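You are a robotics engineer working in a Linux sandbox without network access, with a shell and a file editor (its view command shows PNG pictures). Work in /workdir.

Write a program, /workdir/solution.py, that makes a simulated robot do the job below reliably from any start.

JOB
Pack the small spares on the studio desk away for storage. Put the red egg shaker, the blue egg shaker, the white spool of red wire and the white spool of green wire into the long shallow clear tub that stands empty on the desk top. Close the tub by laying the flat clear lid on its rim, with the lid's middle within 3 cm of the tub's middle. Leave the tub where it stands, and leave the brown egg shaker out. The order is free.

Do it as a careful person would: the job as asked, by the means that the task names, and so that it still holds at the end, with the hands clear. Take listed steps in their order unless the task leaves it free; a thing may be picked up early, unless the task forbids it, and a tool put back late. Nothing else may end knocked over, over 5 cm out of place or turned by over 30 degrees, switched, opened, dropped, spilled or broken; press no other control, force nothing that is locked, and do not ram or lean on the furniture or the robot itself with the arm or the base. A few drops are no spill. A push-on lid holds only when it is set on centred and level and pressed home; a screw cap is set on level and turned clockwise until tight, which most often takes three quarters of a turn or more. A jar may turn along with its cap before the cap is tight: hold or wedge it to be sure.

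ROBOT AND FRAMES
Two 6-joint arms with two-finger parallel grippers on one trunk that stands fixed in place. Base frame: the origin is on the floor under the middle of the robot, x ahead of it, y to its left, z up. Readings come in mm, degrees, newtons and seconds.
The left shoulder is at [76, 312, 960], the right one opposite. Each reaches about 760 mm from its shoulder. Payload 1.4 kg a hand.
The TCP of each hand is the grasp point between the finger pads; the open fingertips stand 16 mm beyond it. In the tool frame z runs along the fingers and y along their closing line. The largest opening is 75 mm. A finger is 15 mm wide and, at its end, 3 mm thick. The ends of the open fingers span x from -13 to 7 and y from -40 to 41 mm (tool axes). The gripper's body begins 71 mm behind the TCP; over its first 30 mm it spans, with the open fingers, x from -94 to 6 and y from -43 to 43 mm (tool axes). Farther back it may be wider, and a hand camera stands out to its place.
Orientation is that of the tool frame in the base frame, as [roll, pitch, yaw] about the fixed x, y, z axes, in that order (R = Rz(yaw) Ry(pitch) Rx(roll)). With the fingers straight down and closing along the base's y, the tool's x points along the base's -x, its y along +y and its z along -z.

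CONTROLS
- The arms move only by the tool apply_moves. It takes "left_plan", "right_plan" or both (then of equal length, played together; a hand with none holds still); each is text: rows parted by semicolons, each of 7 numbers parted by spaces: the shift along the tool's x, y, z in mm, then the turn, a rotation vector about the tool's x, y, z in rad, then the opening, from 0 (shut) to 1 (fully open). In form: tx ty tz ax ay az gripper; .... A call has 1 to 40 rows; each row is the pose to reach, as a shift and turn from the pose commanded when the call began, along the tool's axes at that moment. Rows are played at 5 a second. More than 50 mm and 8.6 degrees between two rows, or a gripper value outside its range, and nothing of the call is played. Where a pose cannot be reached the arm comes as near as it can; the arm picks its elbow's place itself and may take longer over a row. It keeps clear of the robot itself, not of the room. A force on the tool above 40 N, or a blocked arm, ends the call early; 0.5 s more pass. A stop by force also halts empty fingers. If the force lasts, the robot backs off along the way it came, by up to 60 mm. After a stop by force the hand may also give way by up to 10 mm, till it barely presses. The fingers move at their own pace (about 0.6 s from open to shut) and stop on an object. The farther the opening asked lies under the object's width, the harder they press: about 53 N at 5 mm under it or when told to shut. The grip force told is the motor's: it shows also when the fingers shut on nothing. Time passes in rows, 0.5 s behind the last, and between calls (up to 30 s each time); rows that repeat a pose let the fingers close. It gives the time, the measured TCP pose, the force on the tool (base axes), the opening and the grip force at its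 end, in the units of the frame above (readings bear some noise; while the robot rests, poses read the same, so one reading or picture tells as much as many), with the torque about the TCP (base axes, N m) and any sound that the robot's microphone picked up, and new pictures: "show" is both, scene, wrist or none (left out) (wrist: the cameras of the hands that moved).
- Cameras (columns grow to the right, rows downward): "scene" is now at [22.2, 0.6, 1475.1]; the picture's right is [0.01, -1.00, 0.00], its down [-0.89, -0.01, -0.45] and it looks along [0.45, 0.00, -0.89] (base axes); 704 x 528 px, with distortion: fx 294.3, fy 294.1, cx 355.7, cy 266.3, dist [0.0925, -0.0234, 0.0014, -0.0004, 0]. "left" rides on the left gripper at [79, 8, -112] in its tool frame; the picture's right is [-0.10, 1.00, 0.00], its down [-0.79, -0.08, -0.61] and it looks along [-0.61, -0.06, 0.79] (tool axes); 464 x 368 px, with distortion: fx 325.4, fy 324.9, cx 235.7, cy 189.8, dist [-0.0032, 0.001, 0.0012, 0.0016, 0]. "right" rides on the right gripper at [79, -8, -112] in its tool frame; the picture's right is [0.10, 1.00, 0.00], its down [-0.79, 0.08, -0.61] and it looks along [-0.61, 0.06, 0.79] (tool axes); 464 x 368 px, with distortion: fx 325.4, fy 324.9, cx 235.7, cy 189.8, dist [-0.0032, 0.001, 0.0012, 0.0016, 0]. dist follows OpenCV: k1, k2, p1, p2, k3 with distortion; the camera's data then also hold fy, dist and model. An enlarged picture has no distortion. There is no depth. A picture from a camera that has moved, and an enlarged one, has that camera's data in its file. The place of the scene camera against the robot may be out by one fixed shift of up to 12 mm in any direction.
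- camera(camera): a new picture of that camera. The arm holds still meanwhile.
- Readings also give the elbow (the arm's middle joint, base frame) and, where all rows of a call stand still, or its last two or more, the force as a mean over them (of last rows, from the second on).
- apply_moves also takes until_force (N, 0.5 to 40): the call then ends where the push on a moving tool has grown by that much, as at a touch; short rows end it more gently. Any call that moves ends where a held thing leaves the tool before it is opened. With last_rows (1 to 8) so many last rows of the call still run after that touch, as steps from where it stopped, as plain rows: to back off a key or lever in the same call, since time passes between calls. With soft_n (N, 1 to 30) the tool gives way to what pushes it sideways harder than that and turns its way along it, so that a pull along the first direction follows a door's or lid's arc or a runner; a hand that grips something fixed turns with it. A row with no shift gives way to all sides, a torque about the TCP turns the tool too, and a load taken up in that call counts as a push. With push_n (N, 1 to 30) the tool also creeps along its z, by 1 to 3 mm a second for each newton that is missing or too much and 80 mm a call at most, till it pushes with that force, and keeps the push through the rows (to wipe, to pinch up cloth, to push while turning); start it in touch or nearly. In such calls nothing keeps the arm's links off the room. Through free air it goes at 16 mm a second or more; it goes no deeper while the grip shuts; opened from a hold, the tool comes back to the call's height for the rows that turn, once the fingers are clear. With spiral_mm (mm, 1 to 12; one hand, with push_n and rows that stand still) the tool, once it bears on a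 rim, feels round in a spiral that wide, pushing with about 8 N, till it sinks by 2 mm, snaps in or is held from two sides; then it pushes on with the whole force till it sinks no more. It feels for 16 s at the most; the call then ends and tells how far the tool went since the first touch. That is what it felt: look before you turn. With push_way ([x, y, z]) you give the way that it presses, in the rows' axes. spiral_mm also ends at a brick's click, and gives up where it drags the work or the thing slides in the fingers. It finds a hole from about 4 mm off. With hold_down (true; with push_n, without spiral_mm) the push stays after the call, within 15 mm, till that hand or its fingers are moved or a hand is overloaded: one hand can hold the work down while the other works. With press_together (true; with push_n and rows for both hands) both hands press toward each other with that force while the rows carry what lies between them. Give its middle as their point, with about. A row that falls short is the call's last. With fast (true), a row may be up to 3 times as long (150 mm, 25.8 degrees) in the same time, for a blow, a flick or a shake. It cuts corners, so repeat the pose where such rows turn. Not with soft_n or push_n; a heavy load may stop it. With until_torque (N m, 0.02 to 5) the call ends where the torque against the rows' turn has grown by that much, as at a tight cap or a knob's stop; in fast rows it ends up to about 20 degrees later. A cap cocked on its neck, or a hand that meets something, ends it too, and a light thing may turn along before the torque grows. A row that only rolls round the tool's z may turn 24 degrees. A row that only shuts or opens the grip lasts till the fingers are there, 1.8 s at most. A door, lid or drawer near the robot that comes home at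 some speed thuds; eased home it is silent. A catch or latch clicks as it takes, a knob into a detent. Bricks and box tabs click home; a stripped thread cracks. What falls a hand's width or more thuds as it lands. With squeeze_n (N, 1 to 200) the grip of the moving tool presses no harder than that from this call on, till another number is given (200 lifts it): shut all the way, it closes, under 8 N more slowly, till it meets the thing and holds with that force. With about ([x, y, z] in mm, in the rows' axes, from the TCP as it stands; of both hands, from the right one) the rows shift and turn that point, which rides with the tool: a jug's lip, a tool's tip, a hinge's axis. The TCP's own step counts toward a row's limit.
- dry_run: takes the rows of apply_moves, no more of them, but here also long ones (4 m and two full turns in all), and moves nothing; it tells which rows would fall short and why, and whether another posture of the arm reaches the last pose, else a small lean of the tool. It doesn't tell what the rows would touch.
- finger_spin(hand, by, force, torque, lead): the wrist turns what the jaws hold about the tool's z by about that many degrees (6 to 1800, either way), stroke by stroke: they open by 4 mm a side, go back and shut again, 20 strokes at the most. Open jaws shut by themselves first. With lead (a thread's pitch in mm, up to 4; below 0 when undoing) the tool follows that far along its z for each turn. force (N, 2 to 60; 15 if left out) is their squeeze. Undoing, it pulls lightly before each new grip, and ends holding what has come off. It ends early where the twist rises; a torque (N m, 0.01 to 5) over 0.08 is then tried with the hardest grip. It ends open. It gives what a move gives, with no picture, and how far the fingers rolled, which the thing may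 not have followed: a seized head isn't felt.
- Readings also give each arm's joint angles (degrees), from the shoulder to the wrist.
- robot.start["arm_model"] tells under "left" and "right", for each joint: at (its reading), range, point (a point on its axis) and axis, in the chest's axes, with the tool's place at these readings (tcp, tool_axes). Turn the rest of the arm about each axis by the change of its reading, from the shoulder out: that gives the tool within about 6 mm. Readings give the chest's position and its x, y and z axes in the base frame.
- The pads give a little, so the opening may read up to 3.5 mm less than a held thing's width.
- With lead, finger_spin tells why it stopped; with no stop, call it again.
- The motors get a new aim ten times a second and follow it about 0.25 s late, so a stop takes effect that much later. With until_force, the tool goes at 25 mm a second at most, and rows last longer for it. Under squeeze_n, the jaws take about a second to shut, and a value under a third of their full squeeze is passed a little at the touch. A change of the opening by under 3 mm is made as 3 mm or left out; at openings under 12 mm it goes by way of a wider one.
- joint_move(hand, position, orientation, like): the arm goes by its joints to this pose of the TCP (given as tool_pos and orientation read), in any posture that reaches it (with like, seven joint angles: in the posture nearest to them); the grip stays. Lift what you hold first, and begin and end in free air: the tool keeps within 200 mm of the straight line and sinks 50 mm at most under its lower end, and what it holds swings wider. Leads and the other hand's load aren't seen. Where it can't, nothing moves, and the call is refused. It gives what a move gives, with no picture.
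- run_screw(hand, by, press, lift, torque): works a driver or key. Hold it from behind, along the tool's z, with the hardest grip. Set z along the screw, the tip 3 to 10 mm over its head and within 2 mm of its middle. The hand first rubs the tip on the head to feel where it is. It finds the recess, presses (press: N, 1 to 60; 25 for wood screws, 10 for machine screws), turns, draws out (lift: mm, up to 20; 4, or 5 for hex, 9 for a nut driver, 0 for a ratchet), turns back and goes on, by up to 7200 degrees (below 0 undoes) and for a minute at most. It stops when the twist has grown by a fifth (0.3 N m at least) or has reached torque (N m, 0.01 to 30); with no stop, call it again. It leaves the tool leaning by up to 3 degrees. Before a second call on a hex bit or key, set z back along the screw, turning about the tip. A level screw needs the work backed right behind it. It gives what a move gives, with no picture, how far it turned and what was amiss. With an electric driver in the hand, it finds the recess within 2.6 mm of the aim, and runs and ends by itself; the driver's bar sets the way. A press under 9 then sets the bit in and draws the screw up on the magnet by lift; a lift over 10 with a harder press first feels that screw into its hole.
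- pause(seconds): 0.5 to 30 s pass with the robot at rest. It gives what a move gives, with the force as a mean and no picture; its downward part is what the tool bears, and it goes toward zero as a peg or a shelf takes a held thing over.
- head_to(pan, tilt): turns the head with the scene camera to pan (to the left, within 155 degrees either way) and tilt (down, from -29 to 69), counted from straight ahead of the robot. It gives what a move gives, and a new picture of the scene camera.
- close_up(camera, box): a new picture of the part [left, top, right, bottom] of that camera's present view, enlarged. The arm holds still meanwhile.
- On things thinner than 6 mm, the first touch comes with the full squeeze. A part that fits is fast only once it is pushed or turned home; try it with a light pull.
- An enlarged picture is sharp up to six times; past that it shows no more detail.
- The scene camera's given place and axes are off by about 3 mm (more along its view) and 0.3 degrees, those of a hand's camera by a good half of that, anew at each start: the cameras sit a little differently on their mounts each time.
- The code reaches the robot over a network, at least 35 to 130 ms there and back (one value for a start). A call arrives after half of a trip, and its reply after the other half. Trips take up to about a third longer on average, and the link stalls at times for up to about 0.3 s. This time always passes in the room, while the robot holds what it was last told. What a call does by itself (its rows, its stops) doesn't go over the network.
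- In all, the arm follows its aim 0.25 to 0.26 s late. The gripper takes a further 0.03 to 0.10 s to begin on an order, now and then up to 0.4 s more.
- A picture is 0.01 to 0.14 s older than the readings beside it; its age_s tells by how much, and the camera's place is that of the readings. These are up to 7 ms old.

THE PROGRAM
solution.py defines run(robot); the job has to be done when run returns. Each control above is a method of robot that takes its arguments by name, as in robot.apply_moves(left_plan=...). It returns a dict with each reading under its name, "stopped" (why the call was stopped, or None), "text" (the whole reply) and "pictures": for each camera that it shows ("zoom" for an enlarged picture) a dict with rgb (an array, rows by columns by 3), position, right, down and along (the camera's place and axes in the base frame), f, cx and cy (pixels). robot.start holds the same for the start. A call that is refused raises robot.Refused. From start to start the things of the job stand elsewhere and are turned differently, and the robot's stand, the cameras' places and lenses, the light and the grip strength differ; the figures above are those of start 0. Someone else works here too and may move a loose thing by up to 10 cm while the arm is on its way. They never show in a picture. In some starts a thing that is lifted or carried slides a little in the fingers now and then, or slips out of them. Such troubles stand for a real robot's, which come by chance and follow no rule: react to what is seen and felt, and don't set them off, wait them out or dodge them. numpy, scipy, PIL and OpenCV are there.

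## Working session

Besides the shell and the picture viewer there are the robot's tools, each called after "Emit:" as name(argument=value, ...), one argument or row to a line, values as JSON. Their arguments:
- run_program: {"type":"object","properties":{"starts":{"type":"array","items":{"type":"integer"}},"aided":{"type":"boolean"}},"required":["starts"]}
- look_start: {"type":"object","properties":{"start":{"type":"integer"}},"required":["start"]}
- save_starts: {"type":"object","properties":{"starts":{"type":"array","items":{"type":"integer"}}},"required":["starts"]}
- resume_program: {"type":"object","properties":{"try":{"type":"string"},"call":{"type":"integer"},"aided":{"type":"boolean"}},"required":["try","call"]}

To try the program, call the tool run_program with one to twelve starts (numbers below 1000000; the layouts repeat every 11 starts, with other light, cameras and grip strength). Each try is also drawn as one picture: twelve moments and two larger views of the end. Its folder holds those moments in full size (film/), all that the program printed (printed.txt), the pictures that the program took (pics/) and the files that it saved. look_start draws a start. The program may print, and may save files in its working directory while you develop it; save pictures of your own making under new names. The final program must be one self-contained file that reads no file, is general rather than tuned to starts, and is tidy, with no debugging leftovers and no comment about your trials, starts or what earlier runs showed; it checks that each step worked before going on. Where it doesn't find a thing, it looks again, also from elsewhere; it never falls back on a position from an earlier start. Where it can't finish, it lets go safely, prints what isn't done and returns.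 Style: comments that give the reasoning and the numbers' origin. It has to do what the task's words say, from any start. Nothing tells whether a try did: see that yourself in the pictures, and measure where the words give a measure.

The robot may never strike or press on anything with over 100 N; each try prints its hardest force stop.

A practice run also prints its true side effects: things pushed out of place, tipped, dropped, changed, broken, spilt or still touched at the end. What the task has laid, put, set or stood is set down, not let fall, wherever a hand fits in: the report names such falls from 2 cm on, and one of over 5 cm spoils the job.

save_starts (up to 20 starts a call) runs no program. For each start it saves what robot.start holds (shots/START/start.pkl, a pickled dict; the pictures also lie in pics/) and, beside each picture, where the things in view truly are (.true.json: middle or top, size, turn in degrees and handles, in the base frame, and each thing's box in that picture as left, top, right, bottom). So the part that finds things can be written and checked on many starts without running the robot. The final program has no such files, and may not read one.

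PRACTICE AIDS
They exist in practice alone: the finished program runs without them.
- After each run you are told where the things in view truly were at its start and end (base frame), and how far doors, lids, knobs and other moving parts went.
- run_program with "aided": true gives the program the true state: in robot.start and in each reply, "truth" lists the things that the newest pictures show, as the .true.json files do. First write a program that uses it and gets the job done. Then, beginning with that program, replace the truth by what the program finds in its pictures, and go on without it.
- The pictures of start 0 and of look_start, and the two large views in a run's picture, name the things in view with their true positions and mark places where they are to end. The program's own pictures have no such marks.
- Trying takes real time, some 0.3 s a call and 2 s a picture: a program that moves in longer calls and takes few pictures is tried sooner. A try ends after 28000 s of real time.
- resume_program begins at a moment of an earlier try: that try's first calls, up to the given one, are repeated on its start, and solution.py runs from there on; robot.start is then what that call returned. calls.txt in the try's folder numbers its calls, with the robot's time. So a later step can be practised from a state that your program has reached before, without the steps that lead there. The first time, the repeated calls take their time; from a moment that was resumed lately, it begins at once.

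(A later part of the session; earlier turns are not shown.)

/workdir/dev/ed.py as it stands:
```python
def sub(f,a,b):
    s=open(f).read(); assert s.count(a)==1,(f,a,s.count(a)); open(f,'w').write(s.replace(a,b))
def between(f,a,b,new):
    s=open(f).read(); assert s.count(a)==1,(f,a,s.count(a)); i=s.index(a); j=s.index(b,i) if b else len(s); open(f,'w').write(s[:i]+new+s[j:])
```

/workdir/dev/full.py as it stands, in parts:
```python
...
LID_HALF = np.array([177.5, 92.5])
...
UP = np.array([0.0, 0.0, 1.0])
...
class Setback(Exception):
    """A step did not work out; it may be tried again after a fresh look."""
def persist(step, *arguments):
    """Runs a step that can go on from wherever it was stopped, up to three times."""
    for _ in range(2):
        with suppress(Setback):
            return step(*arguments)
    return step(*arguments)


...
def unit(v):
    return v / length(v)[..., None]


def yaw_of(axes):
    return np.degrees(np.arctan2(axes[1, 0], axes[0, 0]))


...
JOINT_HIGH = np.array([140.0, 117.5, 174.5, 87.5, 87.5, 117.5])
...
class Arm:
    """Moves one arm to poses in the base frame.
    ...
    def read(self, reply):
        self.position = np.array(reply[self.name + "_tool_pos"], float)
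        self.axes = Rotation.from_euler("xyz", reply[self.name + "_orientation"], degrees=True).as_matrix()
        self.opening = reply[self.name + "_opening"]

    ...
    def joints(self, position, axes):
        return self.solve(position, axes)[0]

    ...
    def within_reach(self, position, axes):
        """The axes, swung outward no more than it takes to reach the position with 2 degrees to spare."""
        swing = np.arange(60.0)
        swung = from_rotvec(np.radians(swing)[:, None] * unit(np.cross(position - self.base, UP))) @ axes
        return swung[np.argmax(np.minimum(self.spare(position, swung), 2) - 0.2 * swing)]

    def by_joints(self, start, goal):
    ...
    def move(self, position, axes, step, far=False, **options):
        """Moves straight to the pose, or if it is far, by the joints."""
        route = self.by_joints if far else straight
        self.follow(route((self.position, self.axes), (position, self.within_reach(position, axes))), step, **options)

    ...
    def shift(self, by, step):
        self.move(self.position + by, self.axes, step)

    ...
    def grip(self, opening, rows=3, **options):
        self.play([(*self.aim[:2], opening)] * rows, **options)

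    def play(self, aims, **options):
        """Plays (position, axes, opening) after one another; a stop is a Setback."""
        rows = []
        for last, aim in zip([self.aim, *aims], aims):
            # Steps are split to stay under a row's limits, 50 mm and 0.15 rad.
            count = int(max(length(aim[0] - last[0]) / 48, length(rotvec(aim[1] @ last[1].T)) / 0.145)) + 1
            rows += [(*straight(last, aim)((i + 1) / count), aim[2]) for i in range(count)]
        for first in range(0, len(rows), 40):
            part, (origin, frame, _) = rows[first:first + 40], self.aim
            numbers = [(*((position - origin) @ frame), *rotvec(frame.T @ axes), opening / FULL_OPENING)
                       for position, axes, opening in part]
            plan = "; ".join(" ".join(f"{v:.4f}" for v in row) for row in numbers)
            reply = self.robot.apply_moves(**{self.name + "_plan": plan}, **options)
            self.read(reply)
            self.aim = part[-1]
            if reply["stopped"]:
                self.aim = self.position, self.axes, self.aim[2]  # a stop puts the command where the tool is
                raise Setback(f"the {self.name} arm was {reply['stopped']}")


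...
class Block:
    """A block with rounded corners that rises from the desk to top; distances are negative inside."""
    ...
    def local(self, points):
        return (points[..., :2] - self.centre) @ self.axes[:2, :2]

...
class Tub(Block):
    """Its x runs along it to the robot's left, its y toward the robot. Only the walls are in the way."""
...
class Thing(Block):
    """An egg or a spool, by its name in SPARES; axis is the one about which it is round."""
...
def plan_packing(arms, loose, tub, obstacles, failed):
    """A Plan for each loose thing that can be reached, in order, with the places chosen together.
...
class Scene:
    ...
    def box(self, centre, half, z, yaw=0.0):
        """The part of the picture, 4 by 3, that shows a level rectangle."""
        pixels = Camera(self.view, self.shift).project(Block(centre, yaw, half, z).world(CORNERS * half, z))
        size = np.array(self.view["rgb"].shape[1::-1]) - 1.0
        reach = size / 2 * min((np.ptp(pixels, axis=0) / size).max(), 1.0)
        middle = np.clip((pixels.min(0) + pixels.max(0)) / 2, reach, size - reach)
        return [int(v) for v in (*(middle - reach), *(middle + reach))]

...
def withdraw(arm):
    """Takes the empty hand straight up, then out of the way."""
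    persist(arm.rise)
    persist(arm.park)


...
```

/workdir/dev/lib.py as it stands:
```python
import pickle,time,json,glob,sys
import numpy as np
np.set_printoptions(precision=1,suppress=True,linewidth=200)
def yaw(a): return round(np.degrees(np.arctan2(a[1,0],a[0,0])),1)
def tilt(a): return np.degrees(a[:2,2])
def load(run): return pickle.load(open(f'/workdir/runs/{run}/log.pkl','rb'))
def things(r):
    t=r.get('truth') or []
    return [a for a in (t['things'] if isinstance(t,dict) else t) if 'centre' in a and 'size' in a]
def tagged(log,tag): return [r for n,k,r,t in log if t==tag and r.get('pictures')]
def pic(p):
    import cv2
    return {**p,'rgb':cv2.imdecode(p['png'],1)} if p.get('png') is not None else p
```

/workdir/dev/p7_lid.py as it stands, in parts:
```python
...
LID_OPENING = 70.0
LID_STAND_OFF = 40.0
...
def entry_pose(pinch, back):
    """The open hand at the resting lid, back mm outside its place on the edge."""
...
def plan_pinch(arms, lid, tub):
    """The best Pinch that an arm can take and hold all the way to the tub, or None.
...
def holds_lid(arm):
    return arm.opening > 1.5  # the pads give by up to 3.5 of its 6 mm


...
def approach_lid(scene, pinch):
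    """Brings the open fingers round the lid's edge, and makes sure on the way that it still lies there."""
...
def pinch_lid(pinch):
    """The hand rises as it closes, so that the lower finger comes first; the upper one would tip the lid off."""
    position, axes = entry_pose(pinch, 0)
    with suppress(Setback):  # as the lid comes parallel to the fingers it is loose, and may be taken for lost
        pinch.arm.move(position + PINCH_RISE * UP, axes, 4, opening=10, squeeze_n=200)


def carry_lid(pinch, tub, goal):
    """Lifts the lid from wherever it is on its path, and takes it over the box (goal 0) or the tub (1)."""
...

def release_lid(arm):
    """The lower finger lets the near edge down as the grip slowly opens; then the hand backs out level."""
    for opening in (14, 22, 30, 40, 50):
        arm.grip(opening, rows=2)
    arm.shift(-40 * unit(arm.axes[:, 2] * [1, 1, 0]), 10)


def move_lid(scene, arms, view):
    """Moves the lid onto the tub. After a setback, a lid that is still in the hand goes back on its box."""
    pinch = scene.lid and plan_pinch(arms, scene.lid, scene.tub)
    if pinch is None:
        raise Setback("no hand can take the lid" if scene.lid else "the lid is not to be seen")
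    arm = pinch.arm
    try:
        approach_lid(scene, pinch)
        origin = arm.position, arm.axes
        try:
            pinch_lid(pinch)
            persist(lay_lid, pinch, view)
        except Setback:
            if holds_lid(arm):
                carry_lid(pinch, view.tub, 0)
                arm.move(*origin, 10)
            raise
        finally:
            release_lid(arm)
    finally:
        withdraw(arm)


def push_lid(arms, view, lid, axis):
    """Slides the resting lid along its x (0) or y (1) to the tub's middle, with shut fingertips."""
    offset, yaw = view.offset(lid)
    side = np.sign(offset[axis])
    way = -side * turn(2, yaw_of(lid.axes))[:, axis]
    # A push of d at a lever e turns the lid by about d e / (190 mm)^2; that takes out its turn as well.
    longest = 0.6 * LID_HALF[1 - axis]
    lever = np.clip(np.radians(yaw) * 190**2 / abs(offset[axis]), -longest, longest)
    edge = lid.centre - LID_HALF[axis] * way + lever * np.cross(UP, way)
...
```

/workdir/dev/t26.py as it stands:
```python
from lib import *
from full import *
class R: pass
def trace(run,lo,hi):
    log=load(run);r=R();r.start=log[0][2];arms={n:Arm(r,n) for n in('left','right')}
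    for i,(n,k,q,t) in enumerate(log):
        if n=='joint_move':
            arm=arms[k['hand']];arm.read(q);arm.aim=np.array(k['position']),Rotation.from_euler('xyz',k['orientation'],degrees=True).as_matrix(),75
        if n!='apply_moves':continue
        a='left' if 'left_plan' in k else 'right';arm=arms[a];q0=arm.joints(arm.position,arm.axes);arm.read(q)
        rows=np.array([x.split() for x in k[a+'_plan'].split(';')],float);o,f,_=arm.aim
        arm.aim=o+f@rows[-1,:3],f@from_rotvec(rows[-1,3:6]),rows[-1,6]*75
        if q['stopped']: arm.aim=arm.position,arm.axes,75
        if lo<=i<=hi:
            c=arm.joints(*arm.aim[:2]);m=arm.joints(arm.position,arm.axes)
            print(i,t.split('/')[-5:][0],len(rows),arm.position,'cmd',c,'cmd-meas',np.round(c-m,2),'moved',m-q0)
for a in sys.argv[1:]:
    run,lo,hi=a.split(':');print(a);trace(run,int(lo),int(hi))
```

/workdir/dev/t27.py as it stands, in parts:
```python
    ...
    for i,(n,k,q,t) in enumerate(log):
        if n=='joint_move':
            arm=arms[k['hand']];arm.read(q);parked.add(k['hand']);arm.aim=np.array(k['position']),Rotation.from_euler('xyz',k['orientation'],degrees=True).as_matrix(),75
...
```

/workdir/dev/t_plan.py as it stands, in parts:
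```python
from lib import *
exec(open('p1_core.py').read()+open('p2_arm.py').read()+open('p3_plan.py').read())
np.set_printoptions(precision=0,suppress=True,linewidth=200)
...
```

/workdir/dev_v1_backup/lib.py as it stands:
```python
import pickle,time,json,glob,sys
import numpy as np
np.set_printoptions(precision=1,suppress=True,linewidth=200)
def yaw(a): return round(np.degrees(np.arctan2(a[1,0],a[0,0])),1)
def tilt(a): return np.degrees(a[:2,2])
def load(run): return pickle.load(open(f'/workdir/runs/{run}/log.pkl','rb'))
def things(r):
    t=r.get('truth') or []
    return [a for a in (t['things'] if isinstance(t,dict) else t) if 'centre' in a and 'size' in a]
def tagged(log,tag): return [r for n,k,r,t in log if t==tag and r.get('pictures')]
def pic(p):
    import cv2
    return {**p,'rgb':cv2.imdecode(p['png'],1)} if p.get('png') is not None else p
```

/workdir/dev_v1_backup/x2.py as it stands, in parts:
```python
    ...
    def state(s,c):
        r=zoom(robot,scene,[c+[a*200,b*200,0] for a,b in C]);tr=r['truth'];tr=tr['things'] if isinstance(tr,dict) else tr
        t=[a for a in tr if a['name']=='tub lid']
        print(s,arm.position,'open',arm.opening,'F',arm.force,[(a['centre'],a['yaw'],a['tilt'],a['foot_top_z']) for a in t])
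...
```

```bash
cd /workdir/dev; python3 t26.py 018_start72:255:292 018_start67:280:308 | cut -c1-190; python3 - <<'EOF'
from lib import *
log=load('018_start72')
for i in (278,279,280,281,282,283): print(i,log[i][0],log[i][3][-50:],log[i][2].get('text','')[:900])
EOF
```

```text
018_start72:255:292
258 approach_lid 40 [602.1  10.8 982.8] cmd [-23.7  34.4  85.    0.9  31.2  81.6] cmd-meas [-0.1  0.4 -0.6 -0.3  0.5  0.4] moved [-93.3  46.4 -19.6 -60.7  30.8  81.2]
259 approach_lid 17 [ 441.1 -245.3  974.1] cmd [-49.   47.   79.6 -15.6  39.6 103.8] cmd-meas [-0.2  0.9 -0.4 -0.8  0.4  0.1] moved [-25.2  12.1  -5.5 -15.9   8.5  22.4]
261 approach_lid 7 [ 441.2 -246.9  896.8] cmd [-49.   55.9  83.7 -28.1  39.6 103.7] cmd-meas [-0.1  1.   0.6 -1.2  0.4  0.1] moved [ -0.1   8.9   3.1 -12.1   0.    0. ]
263 approach_lid 9 [ 441.2 -275.5  893.2] cmd [-51.1  60.6  73.7 -23.2  37.1 102.5] cmd-meas [-0.3  0.7 -0.4  0.2 -0.4 -0.5] moved [-2.   5.  -9.   3.5 -1.7 -0.6]
264 move_lid 8 [ 440.5 -275.8  907.5] cmd [-51.1  56.6  73.3 -20.3  37.1 102.5] cmd-meas [-0.1 -1.3 -0.4  0.1  0.2 -0.1] moved [-0.2 -2.  -0.3  3.  -0.6 -0.4]
265 close_tub 3 [ 442.9 -280.3  929.9] cmd [-51.1  56.6  73.3 -20.3  37.1 102.5] cmd-meas [-0.  -0.6  0.2  2.4  0.  -0.7] moved [-0.  -0.7 -0.6 -2.2  0.1  0.6]
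266 lay_lid 8 [ 440.5 -276.4  950.2] cmd [-50.4  55.   77.6 -36.9  39.6  94. ] cmd-meas [ 0.2 -1.4  0.5 -2.   0.  -0. ] moved [  0.6  -0.8   4.  -12.2   2.5  -9.2]
267 lay_lid 3 [ 441.6 -275.9  960.1] cmd [-50.4  54.3  77.8 -38.5  39.   94.3] cmd-meas [ 0.1 -1.4  0.3 -2.4 -0.1  0.3] moved [ 0.  -0.6  0.3 -1.3 -0.4  0. ]
268 close_tub 40 [402.9 -79.8 964.7] cmd [-64.4  32.5 120.6 -58.3 -42.4  85.5] cmd-meas [-0.2 -0.3 -0.7 -0.8 -0.6  0.2] moved [-13.7 -22.9  43.9 -21.4 -81.   -8.7]
269 close_tub 19 [423.7 -17.8 959.5] cmd [-61.1  35.3 116.7 -52.1 -61.2  81. ] cmd-meas [ 0.2  0.5 -0.4 -0.9 -0.6  0.4] moved [  2.9   2.   -4.2   6.4 -18.7  -4.8]
270 close_tub 3 [423.8 -17.8 959.5] cmd [-61.1  35.3 116.7 -52.1 -61.2  81. ] cmd-meas [ 0.2  0.4 -0.5 -0.6 -0.6  0.2] moved [ 0.   0.1  0.  -0.3 -0.   0.2]
271 move_lid 2 [424.1 -18.1 966.3] cmd [-61.1  33.2 116.7 -52.1 -61.2  81.3] cmd-meas [ 0.2 -1.1 -0.3 -0.2 -0.6  0.1] moved [ 0.  -0.7 -0.1 -0.5 -0.   0.5]
272 close_tub 40 [ 411.8 -205.1  957.6] cmd [-55.7  41.4 107.1 -53.8  12.3  91.4] cmd-meas [ 0.3  0.6 -0.9 -0.7  0.5  0.5] moved [ 5.3  6.5 -9.1 -1.2 72.4  9.7]
273 close_tub 19 [ 440.3 -275.6  956.3] cmd [-50.4  56.4  77.  -37.3  39.4  94.4] cmd-meas [ 0.3  0.6 -1.  -0.8  0.4  0.5] moved [  5.3  15.  -30.   16.5  27.2   3.1]
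274 close_tub 12 [ 443.3 -282.2  928. ] cmd [-51.   60.6  73.8 -24.2  37.2 103.3] cmd-meas [-0.1  1.9  0.2  3.5 -0.9 -0.3] moved [-0.3  3.  -4.4  8.9 -0.8  9.6]
275 close_tub 2 [ 443.7 -282.6  931.8] cmd [-51.   60.6  73.8 -24.2  37.2 103.3] cmd-meas [-0.1  2.   0.3  3.9 -1.1 -0.4] moved [ 0.  -0.1 -0.1 -0.4  0.2  0.1]
276 close_tub 2 [ 443.7 -282.6  931.7] cmd [-51.   60.6  73.8 -24.2  37.2 103.3] cmd-meas [-0.1  2.   0.3  3.9 -1.1 -0.4] moved [ 0.  0.  0. -0.  0.  0.]
277 close_tub 2 [ 443.7 -282.6  931.6] cmd [-51.   60.6  73.8 -24.2  37.2 103.3] cmd-meas [-0.1  1.9  0.3  3.9 -1.1 -0.4] moved [ 0.  0.  0. -0.  0.  0.]
278 close_tub 2 [ 443.9 -282.1  930.6] cmd [-51.   60.6  73.8 -24.2  37.2 103.3] cmd-meas [-0.2  2.   0.3  3.6 -1.1 -0.4] moved [ 0.  -0.   0.   0.3  0.  -0. ]
279 close_tub 2 [ 443.6 -281.8  929.2] cmd [-51.   60.6  73.8 -24.2  37.2 103.3] cmd-meas [-0.2  2.   0.2  3.3 -1.1 -0.4] moved [-0.  -0.   0.1  0.4 -0.   0. ]
280 release_lid 13 [ 441.4 -238.4  931.3] cmd [-47.8  51.   86.3 -35.   41.1 104.9] cmd-meas [-0.1 -3.4 -2.4  9.8 -0.9  0.8] moved [  3.1  -4.2  15.2 -17.3   3.7   0.5]
281 rise 5 [ 437.5 -232.3  982.5] cmd [-47.6  47.7  87.9 -39.7  42.  104.5] cmd-meas [-0.1 -2.9 -3.4 12.2 -0.8  0.5] moved [ 0.3 -3.8  2.6 -7.2  0.8 -0.2]
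282 rise 12 [ 437.6 -233.8  994.4] cmd [-48.2  46.2  84.9 -34.3  40.8 104.7] cmd-meas [-0.5 -2.1 -6.  13.  -1.3  0.4] moved [-0.3 -2.4 -0.4  4.5 -0.8  0.2]
283 rise 8 [ 440.6 -237.7  998.3] cmd [-48.2  48.7  83.5 -34.3  40.8 104.5] cmd-meas [-0.5 -0.2 -5.5 12.6 -1.3  0.3] moved [-0.   0.7 -1.8  0.4 -0.  -0. ]
284 withdraw 40 [351.3 579.6 947.3] cmd [ 45.    0.3 100.7  40.9   8.8  22.1] cmd-meas [ -3.1  -5.2 -11.7  16.3  -7.2  -0. ] moved [ 95.8 -43.5  23.5  71.4 -26.1 -82.1]
285 withdraw 17 [157.8 567.  944.6] cmd [ 70.2 -12.8 105.8  62.6  -0.2  -0.2] cmd-meas [ -2.9  -5.8 -13.8  16.6  -6.1  -2. ] moved [ 25.  -12.5   7.1  21.4 -10.1 -20.3]
018_start67:280:308
280 approach_lid 2 [ 470.3 -249.7  893.5] cmd [-46.6  60.8  73.3 -21.1  41.8 105.1] cmd-meas [ 0.1  1.  -0.3  0.1  0.2  0.3] moved [0.1 0.3 0.  0.9 0.  0.3]
282 approach_lid 10 [ 470.8 -279.5  892.3] cmd [-48.9  66.1  62.5 -16.4  39.5 103.6] cmd-meas [-0.2  0.8 -0.5  0.4 -0.3 -0.3] moved [ -2.    5.5 -10.7   4.4  -1.8  -0.9]
283 approach_lid 2 [ 471.2 -281.9  898.7] cmd [-49.1  64.6  62.4 -17.2  39.3 103.4] cmd-meas [-0.2 -0.5  0.4 -1.  -0.4 -0.5] moved [-0.1 -0.2 -0.9  0.6 -0.1 -0. ]
284 approach_lid 2 [ 469.7 -280.7  894.4] cmd [-49.   64.5  63.9 -18.   39.3 103.3] cmd-meas [-0.2 -0.7  0.7 -0.5 -0.4 -0.5] moved [-0.   0.   1.1 -1.3 -0.  -0.1]
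285 move_lid 8 [ 468.1 -277.9  901.8] cmd [-49.   62.1  62.8 -14.   39.3 103.3] cmd-meas [-0.1 -1.  -0.7 -0.  -0.   0. ] moved [-0.  -2.   0.3  3.5 -0.4 -0.5]
286 close_tub 3 [ 470.1 -282.5  925.8] cmd [-49.   62.1  62.8 -14.   39.3 103.3] cmd-meas [-0.  -0.2 -0.5  3.2 -0.5 -0.2] moved [-0.  -0.8 -0.2 -3.2  0.4  0.2]
287 lay_lid 8 [ 469.  -278.3  944.1] cmd [-48.3  60.3  67.9 -32.   42.   94. ] cmd-meas [ 0.2 -1.1 -0.4 -1.6  0.6  0. ] moved [  0.5  -1.    4.9 -13.3   1.7  -9.5]
288 lay_lid 4 [ 470.6 -280.7  961.4] cmd [-48.2  59.8  66.  -32.6  42.3  94.8] cmd-meas [ 0.2 -1.3 -1.  -1.2  0.4  0.6] moved [ 0.1 -0.3 -1.3 -0.9  0.5  0.2]
289 close_tub 40 [ 442.  -136.2  960. ] cmd [-62.1  42.5 103.9 -50.8 -35.8  86.4] cmd-meas [-0.2  0.2 -0.8  0.1 -0.6 -0. ] moved [-13.5 -18.7  37.8 -19.5 -77.1  -7.8]
290 close_tub 23 [478.  -67.9 962.3] cmd [-58.5  47.1  93.5 -41.2 -60.2  81.3] cmd-meas [ 0.2  0.5 -0.5 -0.3 -0.7  0.5] moved [  3.3   4.3 -10.7  10.1 -24.2  -5.6]
291 close_tub 3 [478.  -67.9 962.3] cmd [-58.5  47.1  93.5 -41.2 -60.2  81.3] cmd-meas [ 0.2  0.5 -0.5 -0.3 -0.7  0.5] moved [0. 0. 0. 0. 0. 0.]
292 move_lid 2 [477.7 -66.4 964.1] cmd [-58.6  45.3  94.1 -41.3 -60.2  81.6] cmd-meas [ 0.1 -1.2 -0.  -0.3 -0.3  0.4] moved [ 0.  -0.2  0.1 -0.2 -0.4  0.4]
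293 close_tub 40 [ 439.5 -213.7  957.9] cmd [-55.4  44.9  99.8 -50.2   7.6  90.9] cmd-meas [ 0.2  0.3 -0.7 -0.8  0.2  0.7] moved [ 3.1 -1.9  6.3 -8.4 67.2  8.9]
294 close_tub 23 [ 470.7 -280.5  959.3] cmd [-48.2  61.6  65.9 -31.4  42.3  94.8] cmd-meas [ 0.2  0.7 -1.  -0.9  0.7  0.6] moved [  7.1  16.4 -33.5  18.9  34.3   4. ]
295 close_tub 12 [ 472.1 -286.6  926.1] cmd [-49.1  65.9  62.2 -17.8  39.4 104.1] cmd-meas [-0.2  1.8 -0.2  3.  -0.8 -0.1] moved [-0.5  3.2 -4.5  9.7 -1.5 10. ]
296 close_tub 2 [ 472.5 -286.3  925.7] cmd [-49.1  65.9  62.2 -17.8  39.4 104.1] cmd-meas [-0.2  1.7  0.   2.7 -1.1 -0.4] moved [ 0.1  0.1 -0.2  0.3  0.2  0.3]
297 close_tub 2 [ 472.3 -286.1  925.3] cmd [-49.1  65.9  62.2 -17.8  39.4 104.1] cmd-meas [-0.2  1.7 -0.1  2.8 -1.1 -0.4] moved [-0.  -0.   0.2 -0.1 -0.  -0. ]
298 close_tub 2 [ 472.3 -286.1  925.3] cmd [-49.1  65.9  62.2 -17.8  39.4 104.1] cmd-meas [-0.2  1.7 -0.1  2.8 -1.1 -0.4] moved [0. 0. 0. 0. 0. 0.]
299 close_tub 2 [ 472.3 -286.2  925.4] cmd [-49.1  65.9  62.2 -17.8  39.4 104.1] cmd-meas [-0.2  1.7 -0.1  2.8 -1.  -0.4] moved [-0.  0. -0.  0. -0. -0.]
300 close_tub 2 [ 472.3 -286.2  925.4] cmd [-49.1  65.9  62.2 -17.8  39.4 104.1] cmd-meas [-0.2  1.7 -0.1  2.8 -1.  -0.4] moved [0. 0. 0. 0. 0. 0.]
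301 release_lid 13 [ 472.2 -245.   932.3] cmd [-45.8  56.1  75.8 -28.3  43.7 105.9] cmd-meas [-0.1 -2.4 -2.5  8.4 -0.5  0.8] moved [  3.1  -5.6  15.9 -16.1   3.8   0.6]
302 rise 5 [ 470.1 -240.6  985.7] cmd [-45.5  52.6  76.5 -31.4  44.8 105.4] cmd-meas [-0.2 -1.8 -3.5 10.2 -0.7  0.4] moved [ 0.4 -4.2  1.8 -5.   1.3 -0.1]
303 rise 10 [ 469.5 -242.4  987.7] cmd [-46.2  51.9  74.  -26.5  43.2 105.4] cmd-meas [-0.6 -1.1 -5.5 10.7 -1.7  0.5] moved [-0.3 -1.3 -0.5  4.5 -0.7 -0.1]
304 rise 6 [ 472.8 -246.7  984.4] cmd [-46.3  54.5  72.7 -26.5  42.6 105.6] cmd-meas [-0.4  0.1 -5.2 10.7 -1.2  0.6] moved [-0.3  1.4 -1.6 -0.  -1.1  0.1]
305 withdraw 40 [364.3 577.9 958.9] cmd [43.7  2.3 99.4 40.   9.6 23.8] cmd-meas [-2.6 -3.9 -9.8 13.4 -6.1 -0.2] moved [ 92.2 -48.2  31.3  63.8 -28.1 -81. ]
306 withdraw 18 [156.8 565.9 959.3] cmd [ 70.2 -13.  105.7  62.6  -0.5  -0.2] cmd-meas [ -2.1  -4.5 -11.8  14.   -4.8  -1.6] moved [ 26.1 -14.7   8.4  22.  -11.3 -22.6]
278 apply_moves close_tub/move_lid/release_lid/grip/play t: 427.6
left_tool_pos: [443.9, -282.1, 930.6]
left_orientation: [101.2, -4.6, -1.0]
left_force: [-0.7, 0.0, -0.1]
left_mean force: [-0.61, 1.13, 0.27]
left_wrist_torque: [-0.03, -0.08, -0.05]
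left_opening: 40.3
left_grasp_force: 0.6
left_joint angles: [50.9, 58.6, 0.0, 73.5, -27.8, 51.7, -103.6]
left_elbow: [214.9, 109.9, 1097.0]
right_tool_pos: [153.4, -558.0, 1029.3]
right_orientation: [-180.0, 25.0, 109.9]
right_force: [-0.7, 1.2, -1.9]
right_mean force: [-0.2, 1.01, -0.67]
right_wrist_torque: [0.01, 0.02, -0.03]
right_opening: 72.8
right_grasp_force: 0.0
right_joint angles: [-70.1, -12.0, 0.0, 104.9, 62.1, 90.0, 0.0]
right_elbow: [47.8, -267.0, 1218.3]
left joints allow a turn about the tool's z of: [10.0, -220.0]
chest position: [-0.1, 0.0, 959.9]
chest axes: [[1.0, 0.0, 0.0], [0.0, 1.0, 0.0], [0.0, 0.0, 1.0]]
head pan, tilt: [0.0, 51.9]
279 apply_moves close_tub/move_lid/release_lid/grip/play t: 428.8
left_tool_pos: [443.6, -281.8, 929.2]
left_orientation: [101.5, -4.4, -1.0]
left_force: [-0.2, -0.7, 0.1]
left_mean force: [-0.16, 0.1, 0.37]
left_wrist_torque: [0.0, -0.04, 0.01]
left_opening: 50.5
left_grasp_force: 0.0
left_joint angles: [50.9, 58.7, 0.0, 73.5, -27.5, 51.7, -103.7]
left_elbow: [214.9, 109.9, 1097.0]
right_tool_pos: [153.4, -558.0, 1029.3]
right_orientation: [-180.0, 25.0, 109.9]
right_force: [0.3, 1.0, -1.1]
right_mean force: [-0.26, 1.27, -0.92]
right_wrist_torque: [0.05, 0.01, -0.02]
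right_opening: 72.8
right_grasp_force: 0.0
right_joint angles: [-70.1, -12.0, 0.0, 104.9, 62.1, 90.0, 0.0]
right_elbow: [47.8, -267.0, 1218.3]
left joints allow a turn about the tool's z of: [10.0, -220.0]
chest position: [-0.1, 0.0, 959.9]
chest axes: [[1.0, 0.0, 0.0], [0.0, 1.0, 0.0], [0.0, 0.0, 1.0]]
head pan, tilt: [0.0, 51.9]
280 apply_moves se_tub/move_lid/release_lid/shift/move/follow/play t: 431.9
left_tool_pos: [441.4, -238.4, 931.3]
left_orientation: [96.3, -8.5, -1.0]
left_force: [3.0, -3.7, -2.8]
left_wrist_torque: [0.02, 0.13, 0.04]
left_opening: 50.5
left_grasp_force: 0.5
left_joint angles: [47.8, 54.4, 0.0, 88.7, -44.8, 48.0, -104.2]
left_elbow: [218.1, 125.9, 1113.9]
right_tool_pos: [153.4, -558.0, 1029.3]
right_orientation: [180.0, 25.1, 109.9]
right_force: [0.1, 1.0, -0.6]
right_wrist_torque: [0.0, -0.04, -0.02]
right_opening: 72.8
right_grasp_force: 0.1
right_joint angles: [-70.1, -12.0, 0.0, 104.9, 62.1, 90.0, 0.0]
right_elbow: [47.8, -267.0, 1218.3]
left joints allow a turn about the tool's z of: [10.0, -220.0]
chest position: [-0.1, 0.0, 959.9]
chest axes: [[1.0, 0.0, 0.0], [0.0, 1.0, 0.0], [0.0, 0.0, 1.0]]
head pan, tilt: [0.0, 51.9]
281 apply_moves _tub/move_lid/withdraw/rise/reach/move/follow/play t: 433.5
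left_tool_pos: [437.5, -232.3, 982.5]
left_orientation: [90.0, -14.0, -0.3]
left_force: [3.7, -4.8, -3.5]
left_wrist_torque: [-0.07, -0.07, 0.08]
left_opening: 50.2
left_grasp_force: 0.1
left_joint angles: [47.4, 50.6, 0.0, 91.3, -52.0, 47.1, -103.9]
left_elbow: [212.0, 135.1, 1127.0]
right_tool_pos: [153.4, -558.0, 1029.3]
right_orientation: [180.0, 25.1, 109.9]
right_force: [-0.3, 1.1, -0.9]
right_wrist_torque: [0.02, 0.03, -0.01]
right_opening: 72.8
right_grasp_force: 0.0
right_joint angles: [-70.1, -12.0, 0.0, 104.9, 62.1, 90.0, 0.0]
right_elbow: [47.8, -267.0, 1218.3]
left joints allow a turn about the tool's z of: [10.0, -220.0]
chest position: [-0.1, 0.0, 959.9]
chest axes: [[1.0, 0.0, 0.0], [0.0, 1.0, 0.0], [0.0, 0.0, 1.0]]
head pan, tilt: [0.0, 51.9]
282 apply_moves _tub/move_lid/withdraw/rise/reach/move/follow/play t: 436.5
left_tool_pos: [437.6, -233.8, 994.4]
left_orientation: [91.3, -13.1, -0.1]
left_force: [-0.3, -0.2, -2.5]
left_wrist_torque: [-0.06, -0.08, -0.01]
left_opening: 50.2
left_grasp_force: 0.1
left_joint angles: [47.7, 48.2, 0.0, 90.8, -47.2, 47.9, -104.2]
left_elbow: [205.9, 140.1, 1136.0]
right_tool_pos: [153.4, -558.1, 1029.4]
right_orientation: [180.0, 25.1, 109.9]
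right_force: [0.5, 0.9, -1.8]
right_wrist_torque: [0.0, 0.02, 0.01]
right_opening: 72.8
right_grasp_force: 0.1
right_joint angles: [-70.1, -12.0, 0.0, 104.9, 62.1, 90.0, 0.0]
right_elbow: [47.8, -267.0, 1218.3]
left joints allow a turn about the tool's z of: [10.0, -220.0]
chest position: [-0.1, 0.0, 959.9]
chest axes: [[1.0, 0.0, 0.0], [0.0, 1.0, 0.0], [0.0, 0.0, 1.0]]
head pan, tilt: [0.0, 51.9]
283 apply_moves _tub/move_lid/withdraw/rise/reach/move/follow/play t: 438.6
left_tool_pos: [440.6, -237.7, 998.3]
left_orientation: [90.8, -13.5, 0.0]
left_force: [-2.3, 3.5, 0.5]
left_wrist_torque: [-0.06, -0.06, -0.04]
left_opening: 50.2
left_grasp_force: 0.1
left_joint angles: [47.7, 49.0, 0.0, 89.0, -46.9, 48.0, -104.2]
left_elbow: [207.0, 138.0, 1132.9]
right_tool_pos: [153.4, -558.1, 1029.4]
right_orientation: [180.0, 25.1, 109.9]
right_force: [0.3, 0.7, -1.3]
right_wrist_torque: [-0.01, 0.0, -0.02]
right_opening: 72.8
right_grasp_force: 0.2
right_joint angles: [-70.1, -12.0, 0.0, 104.9, 62.1, 90.0, 0.0]
right_elbow: [47.8, -267.0, 1218.3]
left joints allow a turn about the tool's z of: [10.0, -220.0]
chest position: [-0.1, 0.0, 959.9]
chest axes: [[1.0, 0.0, 0.0], [0.0, 1.0, 0.0], [0.0, 0.0, 1.0]]
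head pan, tilt: [0.0, 51.9]
```

```bash
cd /workdir/dev; python3 - <<'EOF'
from lib import *
log=load('018_start72')
for i in (263,264,265,266,273,274,275,276,277,278,279,280,281):
    r=log[i][2];L=[t for t in things(r) if t['name']=='tub lid']
    print(i,r['left_tool_pos'],r['left_orientation'],r['left_force'],r['left_wrist_torque'],r['left_opening'],[l for l in r['text'].split('\n') if not l.startswith(('left_','right_','chest','head','t:','left joints'))],L and (L[0]['centre'],L[0]['tilt']))
print(log[274][1]['left_plan'].split(';')[-1]);print(log[280][1]['left_plan'])
EOF
cat x4.py | head -60
```

```text
263 [441.2, -275.5, 893.2] [106.2, -0.1, -0.3] [-7.2, 8.7, 1.9] [-0.07, -0.1, -0.05] 71.6 [] ([510.0, -370.0, 873.0], 0)
264 [440.5, -275.8, 907.5] [106.8, 0.5, 0.2] [1.4, -1.7, -3.1] [-0.03, -0.05, 0.02] 9.3 [] ([510.0, -370.0, 875.0], 3)
265 [442.9, -280.3, 929.9] [104.0, -2.3, -0.1] [3.3, -4.7, -1.9] [-0.13, -0.06, 0.0] 5.9 [] ([513.0, -376.0, 885.0], 10)
266 [440.5, -276.4, 950.2] [96.6, 1.5, -0.3] [-0.8, 0.6, -0.1] [0.17, 0.06, 0.07] 5.3 [] ([505.0, -378.0, 903.0], 11)
273 [440.3, -275.6, 956.3] [95.6, 0.6, 0.2] [-5.1, 5.0, 0.6] [0.03, 0.01, 0.06] 5.3 [] ([507.0, -377.0, 911.0], 11)
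274 [443.3, -282.2, 928.0] [101.5, -4.3, -0.9] [-2.1, 2.9, 3.3] [-0.29, 0.02, -0.06] 5.3 [] ([512.0, -380.0, 884.0], 12)
275 [443.7, -282.6, 931.8] [101.0, -4.8, -1.0] [-0.2, 1.1, -0.7] [-0.07, -0.05, -0.03] 14.3 ["left hand out of reach, approached as far as the arm can: row 1 (row 1: the arm can't take that pose from this posture; short by 0.0 mm and 6.0 degrees)"] ([512.0, -380.0, 883.0], 11)
276 [443.7, -282.6, 931.7] [101.0, -4.8, -1.0] [-0.3, 0.1, 0.5] [-0.09, -0.07, -0.04] 22.3 [] ([512.0, -380.0, 882.0], 10)
277 [443.7, -282.6, 931.6] [101.0, -4.8, -1.0] [-0.5, 1.1, -0.3] [-0.05, -0.08, 0.0] 30.4 [] ([512.0, -380.0, 880.0], 8)
278 [443.9, -282.1, 930.6] [101.2, -4.6, -1.0] [-0.7, 0.0, -0.1] [-0.03, -0.08, -0.05] 40.3 [] ([512.0, -379.0, 878.0], 6)
279 [443.6, -281.8, 929.2] [101.5, -4.4, -1.0] [-0.2, -0.7, 0.1] [0.0, -0.04, 0.01] 50.5 [] ([511.0, -378.0, 876.0], 3)
280 [441.4, -238.4, 931.3] [96.3, -8.5, -1.0] [3.0, -3.7, -2.8] [0.02, 0.13, 0.04] 50.5 [] ([503.0, -346.0, 878.0], 3)
281 [437.5, -232.3, 982.5] [90.0, -14.0, -0.3] [3.7, -4.8, -3.5] [-0.07, -0.07, 0.08] 50.2 [] ([501.0, -352.0, 873.0], 0)
 -2.8323 -69.7613 6.6256 0.1967 -0.0033 0.0038 0.0000
1.4937 24.4460 -4.8442 -0.0508 0.0055 0.0449 0.6667; 2.9873 48.8919 -9.6884 -0.1016 0.0111 0.0898 0.6667; 5.0635 57.5108 -15.4754 -0.1174 0.0145 0.1015 0.6667; 5.0053 56.5450 -18.6221 -0.1173 0.0143 0.1016 0.6667; 4.9737 55.3271 -22.5761 -0.1172 0.0144 0.1018 0.6667; 4.9382 53.9451 -27.0625 -0.1170 0.0144 0.1020 0.6667; 4.9012 52.4810 -31.8146 -0.1168 0.0145 0.1023 0.6667; 4.8645 51.0170 -36.5657 -0.1166 0.0145 0.1025 0.6667; 4.8304 49.6349 -41.0497 -0.1164 0.0146 0.1027 0.6667; 4.8005 48.4171 -45.0003 -0.1162 0.0146 0.1029 0.6667; 4.7770 47.4455 -48.1515 -0.1161 0.0146 0.1031 0.6667; 4.7615 46.8023 -50.2374 -0.1160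 0.0146 0.1032 0.6667; 4.7559 46.5697 -50.9918 -0.1159 0.0147 0.1032 0.6667


# ---- experiment: forced rare paths
_mode = {}
_real_run = run
def run(robot):
    import sys
    g = globals()
    y = robot.start["left_tool_pos"][1]
    # 1: the head never sees the blue egg and the green spool until the hands have looked
    note, seek = Scene.note_spares, seek_with_hands
    state = {"hands": False, "done": False, "n": 0, "lid": 0}
    def note2(s, camera, centre, span):
        hide = set() if state["hands"] else {"blue egg", "green spool"} - {t.name for t in s.packed()}
        hide &= s.missing
        s.missing -= hide
        note(s, camera, centre, span)
        s.missing |= hide
    Scene.note_spares = note2
    def seek2(scene, arms):
        state["hands"] = True
        seek(scene, arms)
        print("hands saw", {n: t.middle.round() for n, t in scene.spares.items()}, "missing", scene.missing)
        state["hands"] = False
    g["seek_with_hands"] = seek2
    # 2: the first carry is told that the tub has moved
    ta = Scene.tub_again
    def ta2(s, least):
        t = ta(s, least)
        if least < 0.5 and not state["n"]:
            state["n"] = 1
            return Tub(s.tub.centre + 20, s.tub.yaw)
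        return t
    Scene.tub_again = ta2
    # 3: the lid is not seen over the tub the first time
    fd = TubView.find
    def fd2(s, centre, axes, play):
        if play[2] and not state["lid"]:
            state["lid"] = 1
            return None
        return fd(s, centre, axes, play)
    TubView.find = fd2
    _real_run(robot)
```

```bash
cd /workdir/dev; cat > t28.py <<'EOF'
from lib import *
import collections,re
c=collections.Counter();ex={}
for d in sorted(sum([glob.glob('/workdir/runs/'+a+'*') for a in sys.argv[1:]],[])):
    log=load(d.split('/')[-1])
    for i,(n,k,r,t) in enumerate(log):
        if n not in('apply_moves','joint_move'):continue
        for l in r['text'].split('\n'):
            if not l.startswith(('left_','right_','chest','head','t:','left joints','right joints')):
                key=(re.sub(r'[\d.]+','N',l.replace('left','X').replace('right','X'))[:150],[x for x in t.split('/') if x not in('play','follow','move','reach','grip','persist')][-1]);c[key]+=1;ex.setdefault(key,[]).append(f'{d[-3:]}:{i}')
                if 'reach' in l and len(ex[key])<3:print(d[-3:],i,l[:400])
for k,v in c.most_common():print(v,k,ex[k][:4])
print([k for k in r if not k.startswith(('left_','right_'))])
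EOF
python3 t28.py 016 017 018 023 024
```

```text
t67 296 left hand out of reach, approached as far as the arm can: row 1 (row 1: the arm can't take that pose from this posture; short by 0.0 mm and 5.0 degrees)
t72 275 left hand out of reach, approached as far as the arm can: row 1 (row 1: the arm can't take that pose from this posture; short by 0.0 mm and 6.0 degrees)
t75 289 left hand out of reach, approached as far as the arm can: row 1 (row 1: the arm is stretched; short by 0.0 mm and 3.0 degrees)
9 ('stopped in row N (X hand): the held thing X the tool; the commanded pose is now the measured one', 'rise') ['t48:64', 't50:70', 't53:151', 't58:141']
2 ("X hand out of reach, approached as far as the arm can: row N (row N: the arm can't take that pose from this posture; short by N mm and N degrees)", 'release_lid') ['t67:296', 't72:275']
1 ('stopped in row N (X hand): the held thing X the tool; the commanded pose is now the measured one', 'pinch_lid') ['t75:282']
1 ('X hand out of reach, approached as far as the arm can: row N (row N: the arm is stretched; short by N mm and N degrees)', 'release_lid') ['t75:289']
1 ('heard: thud, thud', 'pinch_lid') ['t75:315']
[]
```

```bash
cd /workdir/dev; cat > t29.py <<'EOF'
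from lib import *
import full
from full import *
class R: pass
def mk(t): return Thing(t['name'],t['middle'],t['axis'])
for d in sorted(sum([glob.glob('/workdir/runs/'+a+'*') for a in sys.argv[1:]],[])):
    log=load(d.split('/')[-1]);r=R();r.start=log[0][2];arms=[Arm(r,'left'),Arm(r,'right')]
    for n,k,q,t in log:
        if n=='note' and k['what']=='survey': tub,lid,sp=k['v'][:3];break
    tub=Tub(tub['centre'],tub['yaw']);lid=Block(lid['centre'],yaw_of(lid['axes']),LID_HALF,876)
    for lim in (87.5,79):
        full.JOINT_HIGH[3]=lim;t0=time.time()
        P=plan_packing(arms,[mk(t) for t in sp],tub,[lid],[])
        print(d[-3:],lim,round(sum(p.score for p in P),1),' | '.join(f"{p.thing.name[0]}{p.thing.kind[0]}{p.arm.name[0]} {p.pick.lean:.0f}>{p.place.lean:.0f} r{p.pick.room:.0f},{p.place.room:.0f} {tub.local(p.place.middle).round()}" for p in P),round(time.time()-t0,1))
EOF
python3 t29.py 024
```

```text
t88 87.5 43.3 rsl 20>20 r41,33 [30.  0.] | rer 10>10 r27,19 [-90.  36.] | bel 15>15 r49,24 [105.  -0.] | gsr 25>25 r12,12 [-60. -18.] 7.1
t88 79 38.5 rsl 10>10 r42,12 [120.  -0.] | rer 25>25 r14,32 [-30.  -0.] | bel 15>15 r49,26 [45.  0.] | gsr 25>25 r12,18 [-105.    0.] 7.4
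t89 87.5 12.6 rsl 15>15 r32,11 [75. 36.] | rer 25>30 r9,12 [-105.  -18.] | bel 30>30 r48,12 [105. -18.] | gsr 35>35 r5,18 [-15.  -0.] 4.0
t89 79 10.2 rsl 15>15 r24,11 [75. 36.] | rer 25>30 r9,12 [-105.  -18.] | bel 30>30 r48,12 [105. -18.] | gsr 35>35 r5,18 [-15.  -0.] 4.0
t90 87.5 49.6 rer 25>25 r24,25 [-30.   0.] | rsl 15>15 r40,19 [30. -0.] | bel 15>15 r54,23 [105.   0.] | gsr 25>25 r19,18 [-105.   -0.] 6.7
t90 79 48.6 rer 25>25 r24,32 [-45.  -0.] | rsl 20>20 r35,18 [30. -0.] | bel 15>15 r54,23 [105.   0.] | gsr 25>25 r19,18 [-105.   -0.] 6.7
t91 87.5 34.0 rsl 35>35 r37,19 [15.  0.] | rer 15>15 r25,15 [-90.  36.] | bel 40>40 r43,14 [105.   0.] | gsr 35>30 r11,14 [-75. -18.] 3.4
t91 79 23.3 rsl 25>20 r27,8 [75. 36.] | rer 25>30 r23,25 [-15.  -0.] | bel 35>35 r45,12 [105. -18.] | gsr 35>35 r11,13 [-90.   0.] 3.4
t92 87.5 21.6 bel 10>10 r41,19 [90. 36.] | rsl 5>25 r27,7 [ 90. -36.] | rer 45>50 r15,19 [ 15. -18.] | gsr 40>40 r14,16 [-90.   0.] 3.6
t92 79 19.7 bel 15>15 r41,18 [90. 36.] | rsl 45>25 r24,7 [ 90. -36.] | rer 45>50 r15,19 [ 15. -18.] | gsr 40>40 r14,16 [-90.   0.] 3.7
t93 87.5 48.3 rer 20>20 r31,23 [-105.    0.] | rsl 15>15 r51,29 [30. 18.] | gsr 45>50 r20,13 [105. -18.] | bel 35>35 r45,18 [-45.  -0.] 6.7
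t93 79 48.0 rer 20>20 r31,23 [-105.    0.] | rsl 15>15 r51,29 [30. 18.] | gsr 45>50 r20,13 [105. -18.] | bel 35>35 r45,18 [-45.  -0.] 6.7
t94 87.5 41.0 rsl 20>20 r25,29 [-30.  18.] | rer 45>45 r27,17 [ 30. -18.] | bel 15>15 r36,24 [105.   0.] | gsr 40>25 r14,18 [-105.   -0.] 7.3
t94 79 40.6 rsl 20>20 r25,29 [-30.  18.] | rer 45>45 r27,17 [ 30. -18.] | bel 15>15 r26,24 [105.   0.] | gsr 40>25 r14,18 [-105.   -0.] 7.3
t95 87.5 49.8 rsl 20>20 r48,33 [30. -0.] | rer 10>10 r20,18 [-120.    0.] | gsr 15>15 r22,16 [-45.  -0.] | bel 15>15 r54,25 [105.  -0.] 7.6
t95 79 45.2 rsl 20>20 r48,33 [30. -0.] | rer 10>10 r20,18 [-120.    0.] | gsr 15>20 r14,17 [-45.  -0.] | bel 15>15 r54,25 [105.  -0.] 7.9
t96 87.5 32.4 rer 25>30 r11,18 [-30. -18.] | rsl 15>15 r28,18 [105.   0.] | gsr 25>20 r9,17 [-105.   -0.] | bel 20>20 r36,21 [30.  0.] 7.2
t96 79 32.6 rer 20>20 r15,24 [-105.   -0.] | rsl 20>20 r31,29 [30. 18.] | gsr 50>50 r10,13 [105. -18.] | bel 30>30 r36,19 [-45.   0.] 7.3
t97 87.5 14.6 rer 40>40 r22,7 [-105.  -18.] | rsl 10>10 r35,11 [90. 36.] | gsr 45>40 r18,14 [-30.   0.] | bel 50>30 r11,15 [ 60. -18.] 3.2
t97 79 14.6 rer 40>40 r22,7 [-105.  -18.] | rsl 15>15 r40,11 [90. 36.] | gsr 45>40 r18,14 [-30.   0.] | bel 50>30 r11,15 [ 60. -18.] 3.2
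t98 87.5 42.9 rer 10>10 r25,19 [-120.   -0.] | rsl 15>15 r36,18 [105.   0.] | gsr 5>25 r19,29 [15. -0.] | bel 30>30 r40,21 [-60.  -0.] 9.0
t98 79 28.5 rer 10>10 r25,19 [-120.   -0.] | rsl 15>15 r26,27 [30. -0.] | gsr 30>50 r5,17 [105.   0.] | bel 30>30 r40,22 [-45.  -0.] 9.3
```

```bash
cd /workdir/dev; sed -i 's/for lim in (87.5,79)/for lim in (82,)/' t29.py; python3 t29.py 024
```

```text
t88 82 38.7 rsl 10>10 r42,12 [120.  -0.] | rer 25>25 r14,32 [-30.  -0.] | bel 15>15 r49,26 [45.  0.] | gsr 25>25 r12,18 [-105.    0.] 8.0
t89 82 11.7 rsl 15>15 r32,11 [75. 36.] | rer 25>30 r9,12 [-105.  -18.] | bel 30>30 r48,12 [105. -18.] | gsr 35>35 r5,18 [-15.  -0.] 4.3
t90 82 49.6 rer 25>25 r24,25 [-30.   0.] | rsl 15>15 r40,19 [30. -0.] | bel 15>15 r54,23 [105.   0.] | gsr 25>25 r19,18 [-105.   -0.] 7.9
t91 82 24.2 rsl 25>20 r28,8 [75. 36.] | rer 25>30 r23,25 [-15.  -0.] | bel 35>35 r45,12 [105. -18.] | gsr 35>35 r11,13 [-90.   0.] 3.6
t92 82 20.6 bel 10>10 r41,19 [90. 36.] | rsl 45>25 r24,7 [ 90. -36.] | rer 45>50 r15,19 [ 15. -18.] | gsr 40>40 r14,16 [-90.   0.] 3.7
t93 82 48.3 rer 20>20 r31,23 [-105.    0.] | rsl 15>15 r51,29 [30. 18.] | gsr 45>50 r20,13 [105. -18.] | bel 35>35 r45,18 [-45.  -0.] 6.9
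t94 82 40.9 rsl 20>20 r25,29 [-30.  18.] | rer 45>45 r27,17 [ 30. -18.] | bel 10>10 r41,21 [105.   0.] | gsr 40>25 r14,18 [-105.   -0.] 7.5
t95 82 47.9 rsl 20>20 r48,33 [30. -0.] | rer 10>10 r20,18 [-120.    0.] | gsr 20>20 r18,17 [-45.  -0.] | bel 15>15 r54,25 [105.  -0.] 7.8
t96 82 33.7 rer 20>20 r15,24 [-105.   -0.] | rsl 20>20 r31,29 [30. 18.] | gsr 50>50 r10,13 [105. -18.] | bel 30>30 r36,19 [-45.   0.] 6.9
t97 82 14.6 rer 40>40 r22,7 [-105.  -18.] | rsl 10>10 r35,11 [90. 36.] | gsr 45>40 r18,14 [-30.   0.] | bel 50>30 r11,15 [ 60. -18.] 3.0
t98 82 30.1 rer 10>10 r25,19 [-120.   -0.] | rsl 15>15 r36,27 [30. -0.] | gsr 30>50 r5,17 [105.   0.] | bel 30>30 r40,22 [-45.  -0.] 8.9
```

```bash
cd /workdir/dev; cat > /tmp/e.py <<'EOF'
from ed import *
f='p2_arm.py'
sub(f,'''        return swung[np.argmax(np.minimum(self.spare(position, swung), 2) - 0.2 * swing)]
''','''        _, _, elbow, pitch, _, _ = self.joints(position, swung).T
        # Near full stretch the wrist pitch stalls early: at 80 degrees with the elbow at 27, at 86 with it at 43.
        spare = np.minimum(self.spare(position, swung), 70 + 0.36 * elbow - pitch)
        return swung[np.argmax(np.minimum(spare, 2) - 0.2 * swing)]
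''')
sub(f,'''            self.aim = part[-1]
            if reply["stopped"]:
                self.aim = self.position, self.axes, self.aim[2]  # a stop puts the command where the tool is
                raise''','''            self.aim = part[-1]
            if reply["stopped"] or "out of reach" in reply["text"]:
                self.aim = self.position, self.axes, self.aim[2]  # either puts the command where the tool is
            if reply["stopped"]:
                raise''')
f='p7_lid.py'
between(f,'def release_lid(arm):','def push_lid','''def release_lid(arm):
    """The lower finger lets the near edge down as the grip slowly opens; then the hand backs out level."""
    for opening in (14, 22, 30, 40, 50):
        if holds_lid(arm) and arm.opening < opening:
            arm.grip(opening, rows=2)
    arm.shift(-LID_STAND_OFF * unit(arm.axes[:, 2] * [1, 1, 0]), 10)


def put_lid_back(pinch, tub):
    """Undoes the pinch: the lid comes down on its box aslant, and follows the lower finger till it lies flat."""
    position, axes = entry_pose(pinch, 0)
    carry_lid(pinch, tub, 0)
    pinch.arm.move(position + 30 * UP, axes, 10)  # gripped at the hand's tilt, it touches its box about here
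    pinch.arm.move(position, axes, 4, opening=LID_OPENING)


def move_lid(scene, arms, view):
    """Moves the lid onto the tub. After a setback, a lid that is still in the hand goes back on its box."""
    pinch = scene.lid and plan_pinch(arms, scene.lid, scene.tub)
    if pinch is None:
        raise Setback("no hand can take the lid" if scene.lid else "the lid is not to be seen")
    try:
        approach_lid(scene, pinch)
        try:
            pinch_lid(pinch)
            persist(lay_lid, pinch, view)
        except Setback:
            if holds_lid(pinch.arm):
                put_lid_back(pinch, view.tub)
            raise
        finally:
            release_lid(pinch.arm)
    finally:
        withdraw(pinch.arm)


''')
EOF
PYTHONPATH=. python3 /tmp/e.py; sed -i 's/at 80 degrees with the elbow at 27, at 86 with it at 43/measured 78 degrees with the elbow at 27, 84 at 43/' p2_arm.py
python3 - <<'EOF'
s=open('/workdir/dev/x4.py').read()
s=s.replace('''if play[2] and not state["lid"]:
            state["lid"] = 1''','''if play[2] and state["lid"] < 3:
            state["lid"] += 1''')
open('/workdir/dev/x4.py','w').write(s)
EOF
sh build.sh; cat full.py x4.py rec.py > ../solution.py
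```

```text
(no output)
```

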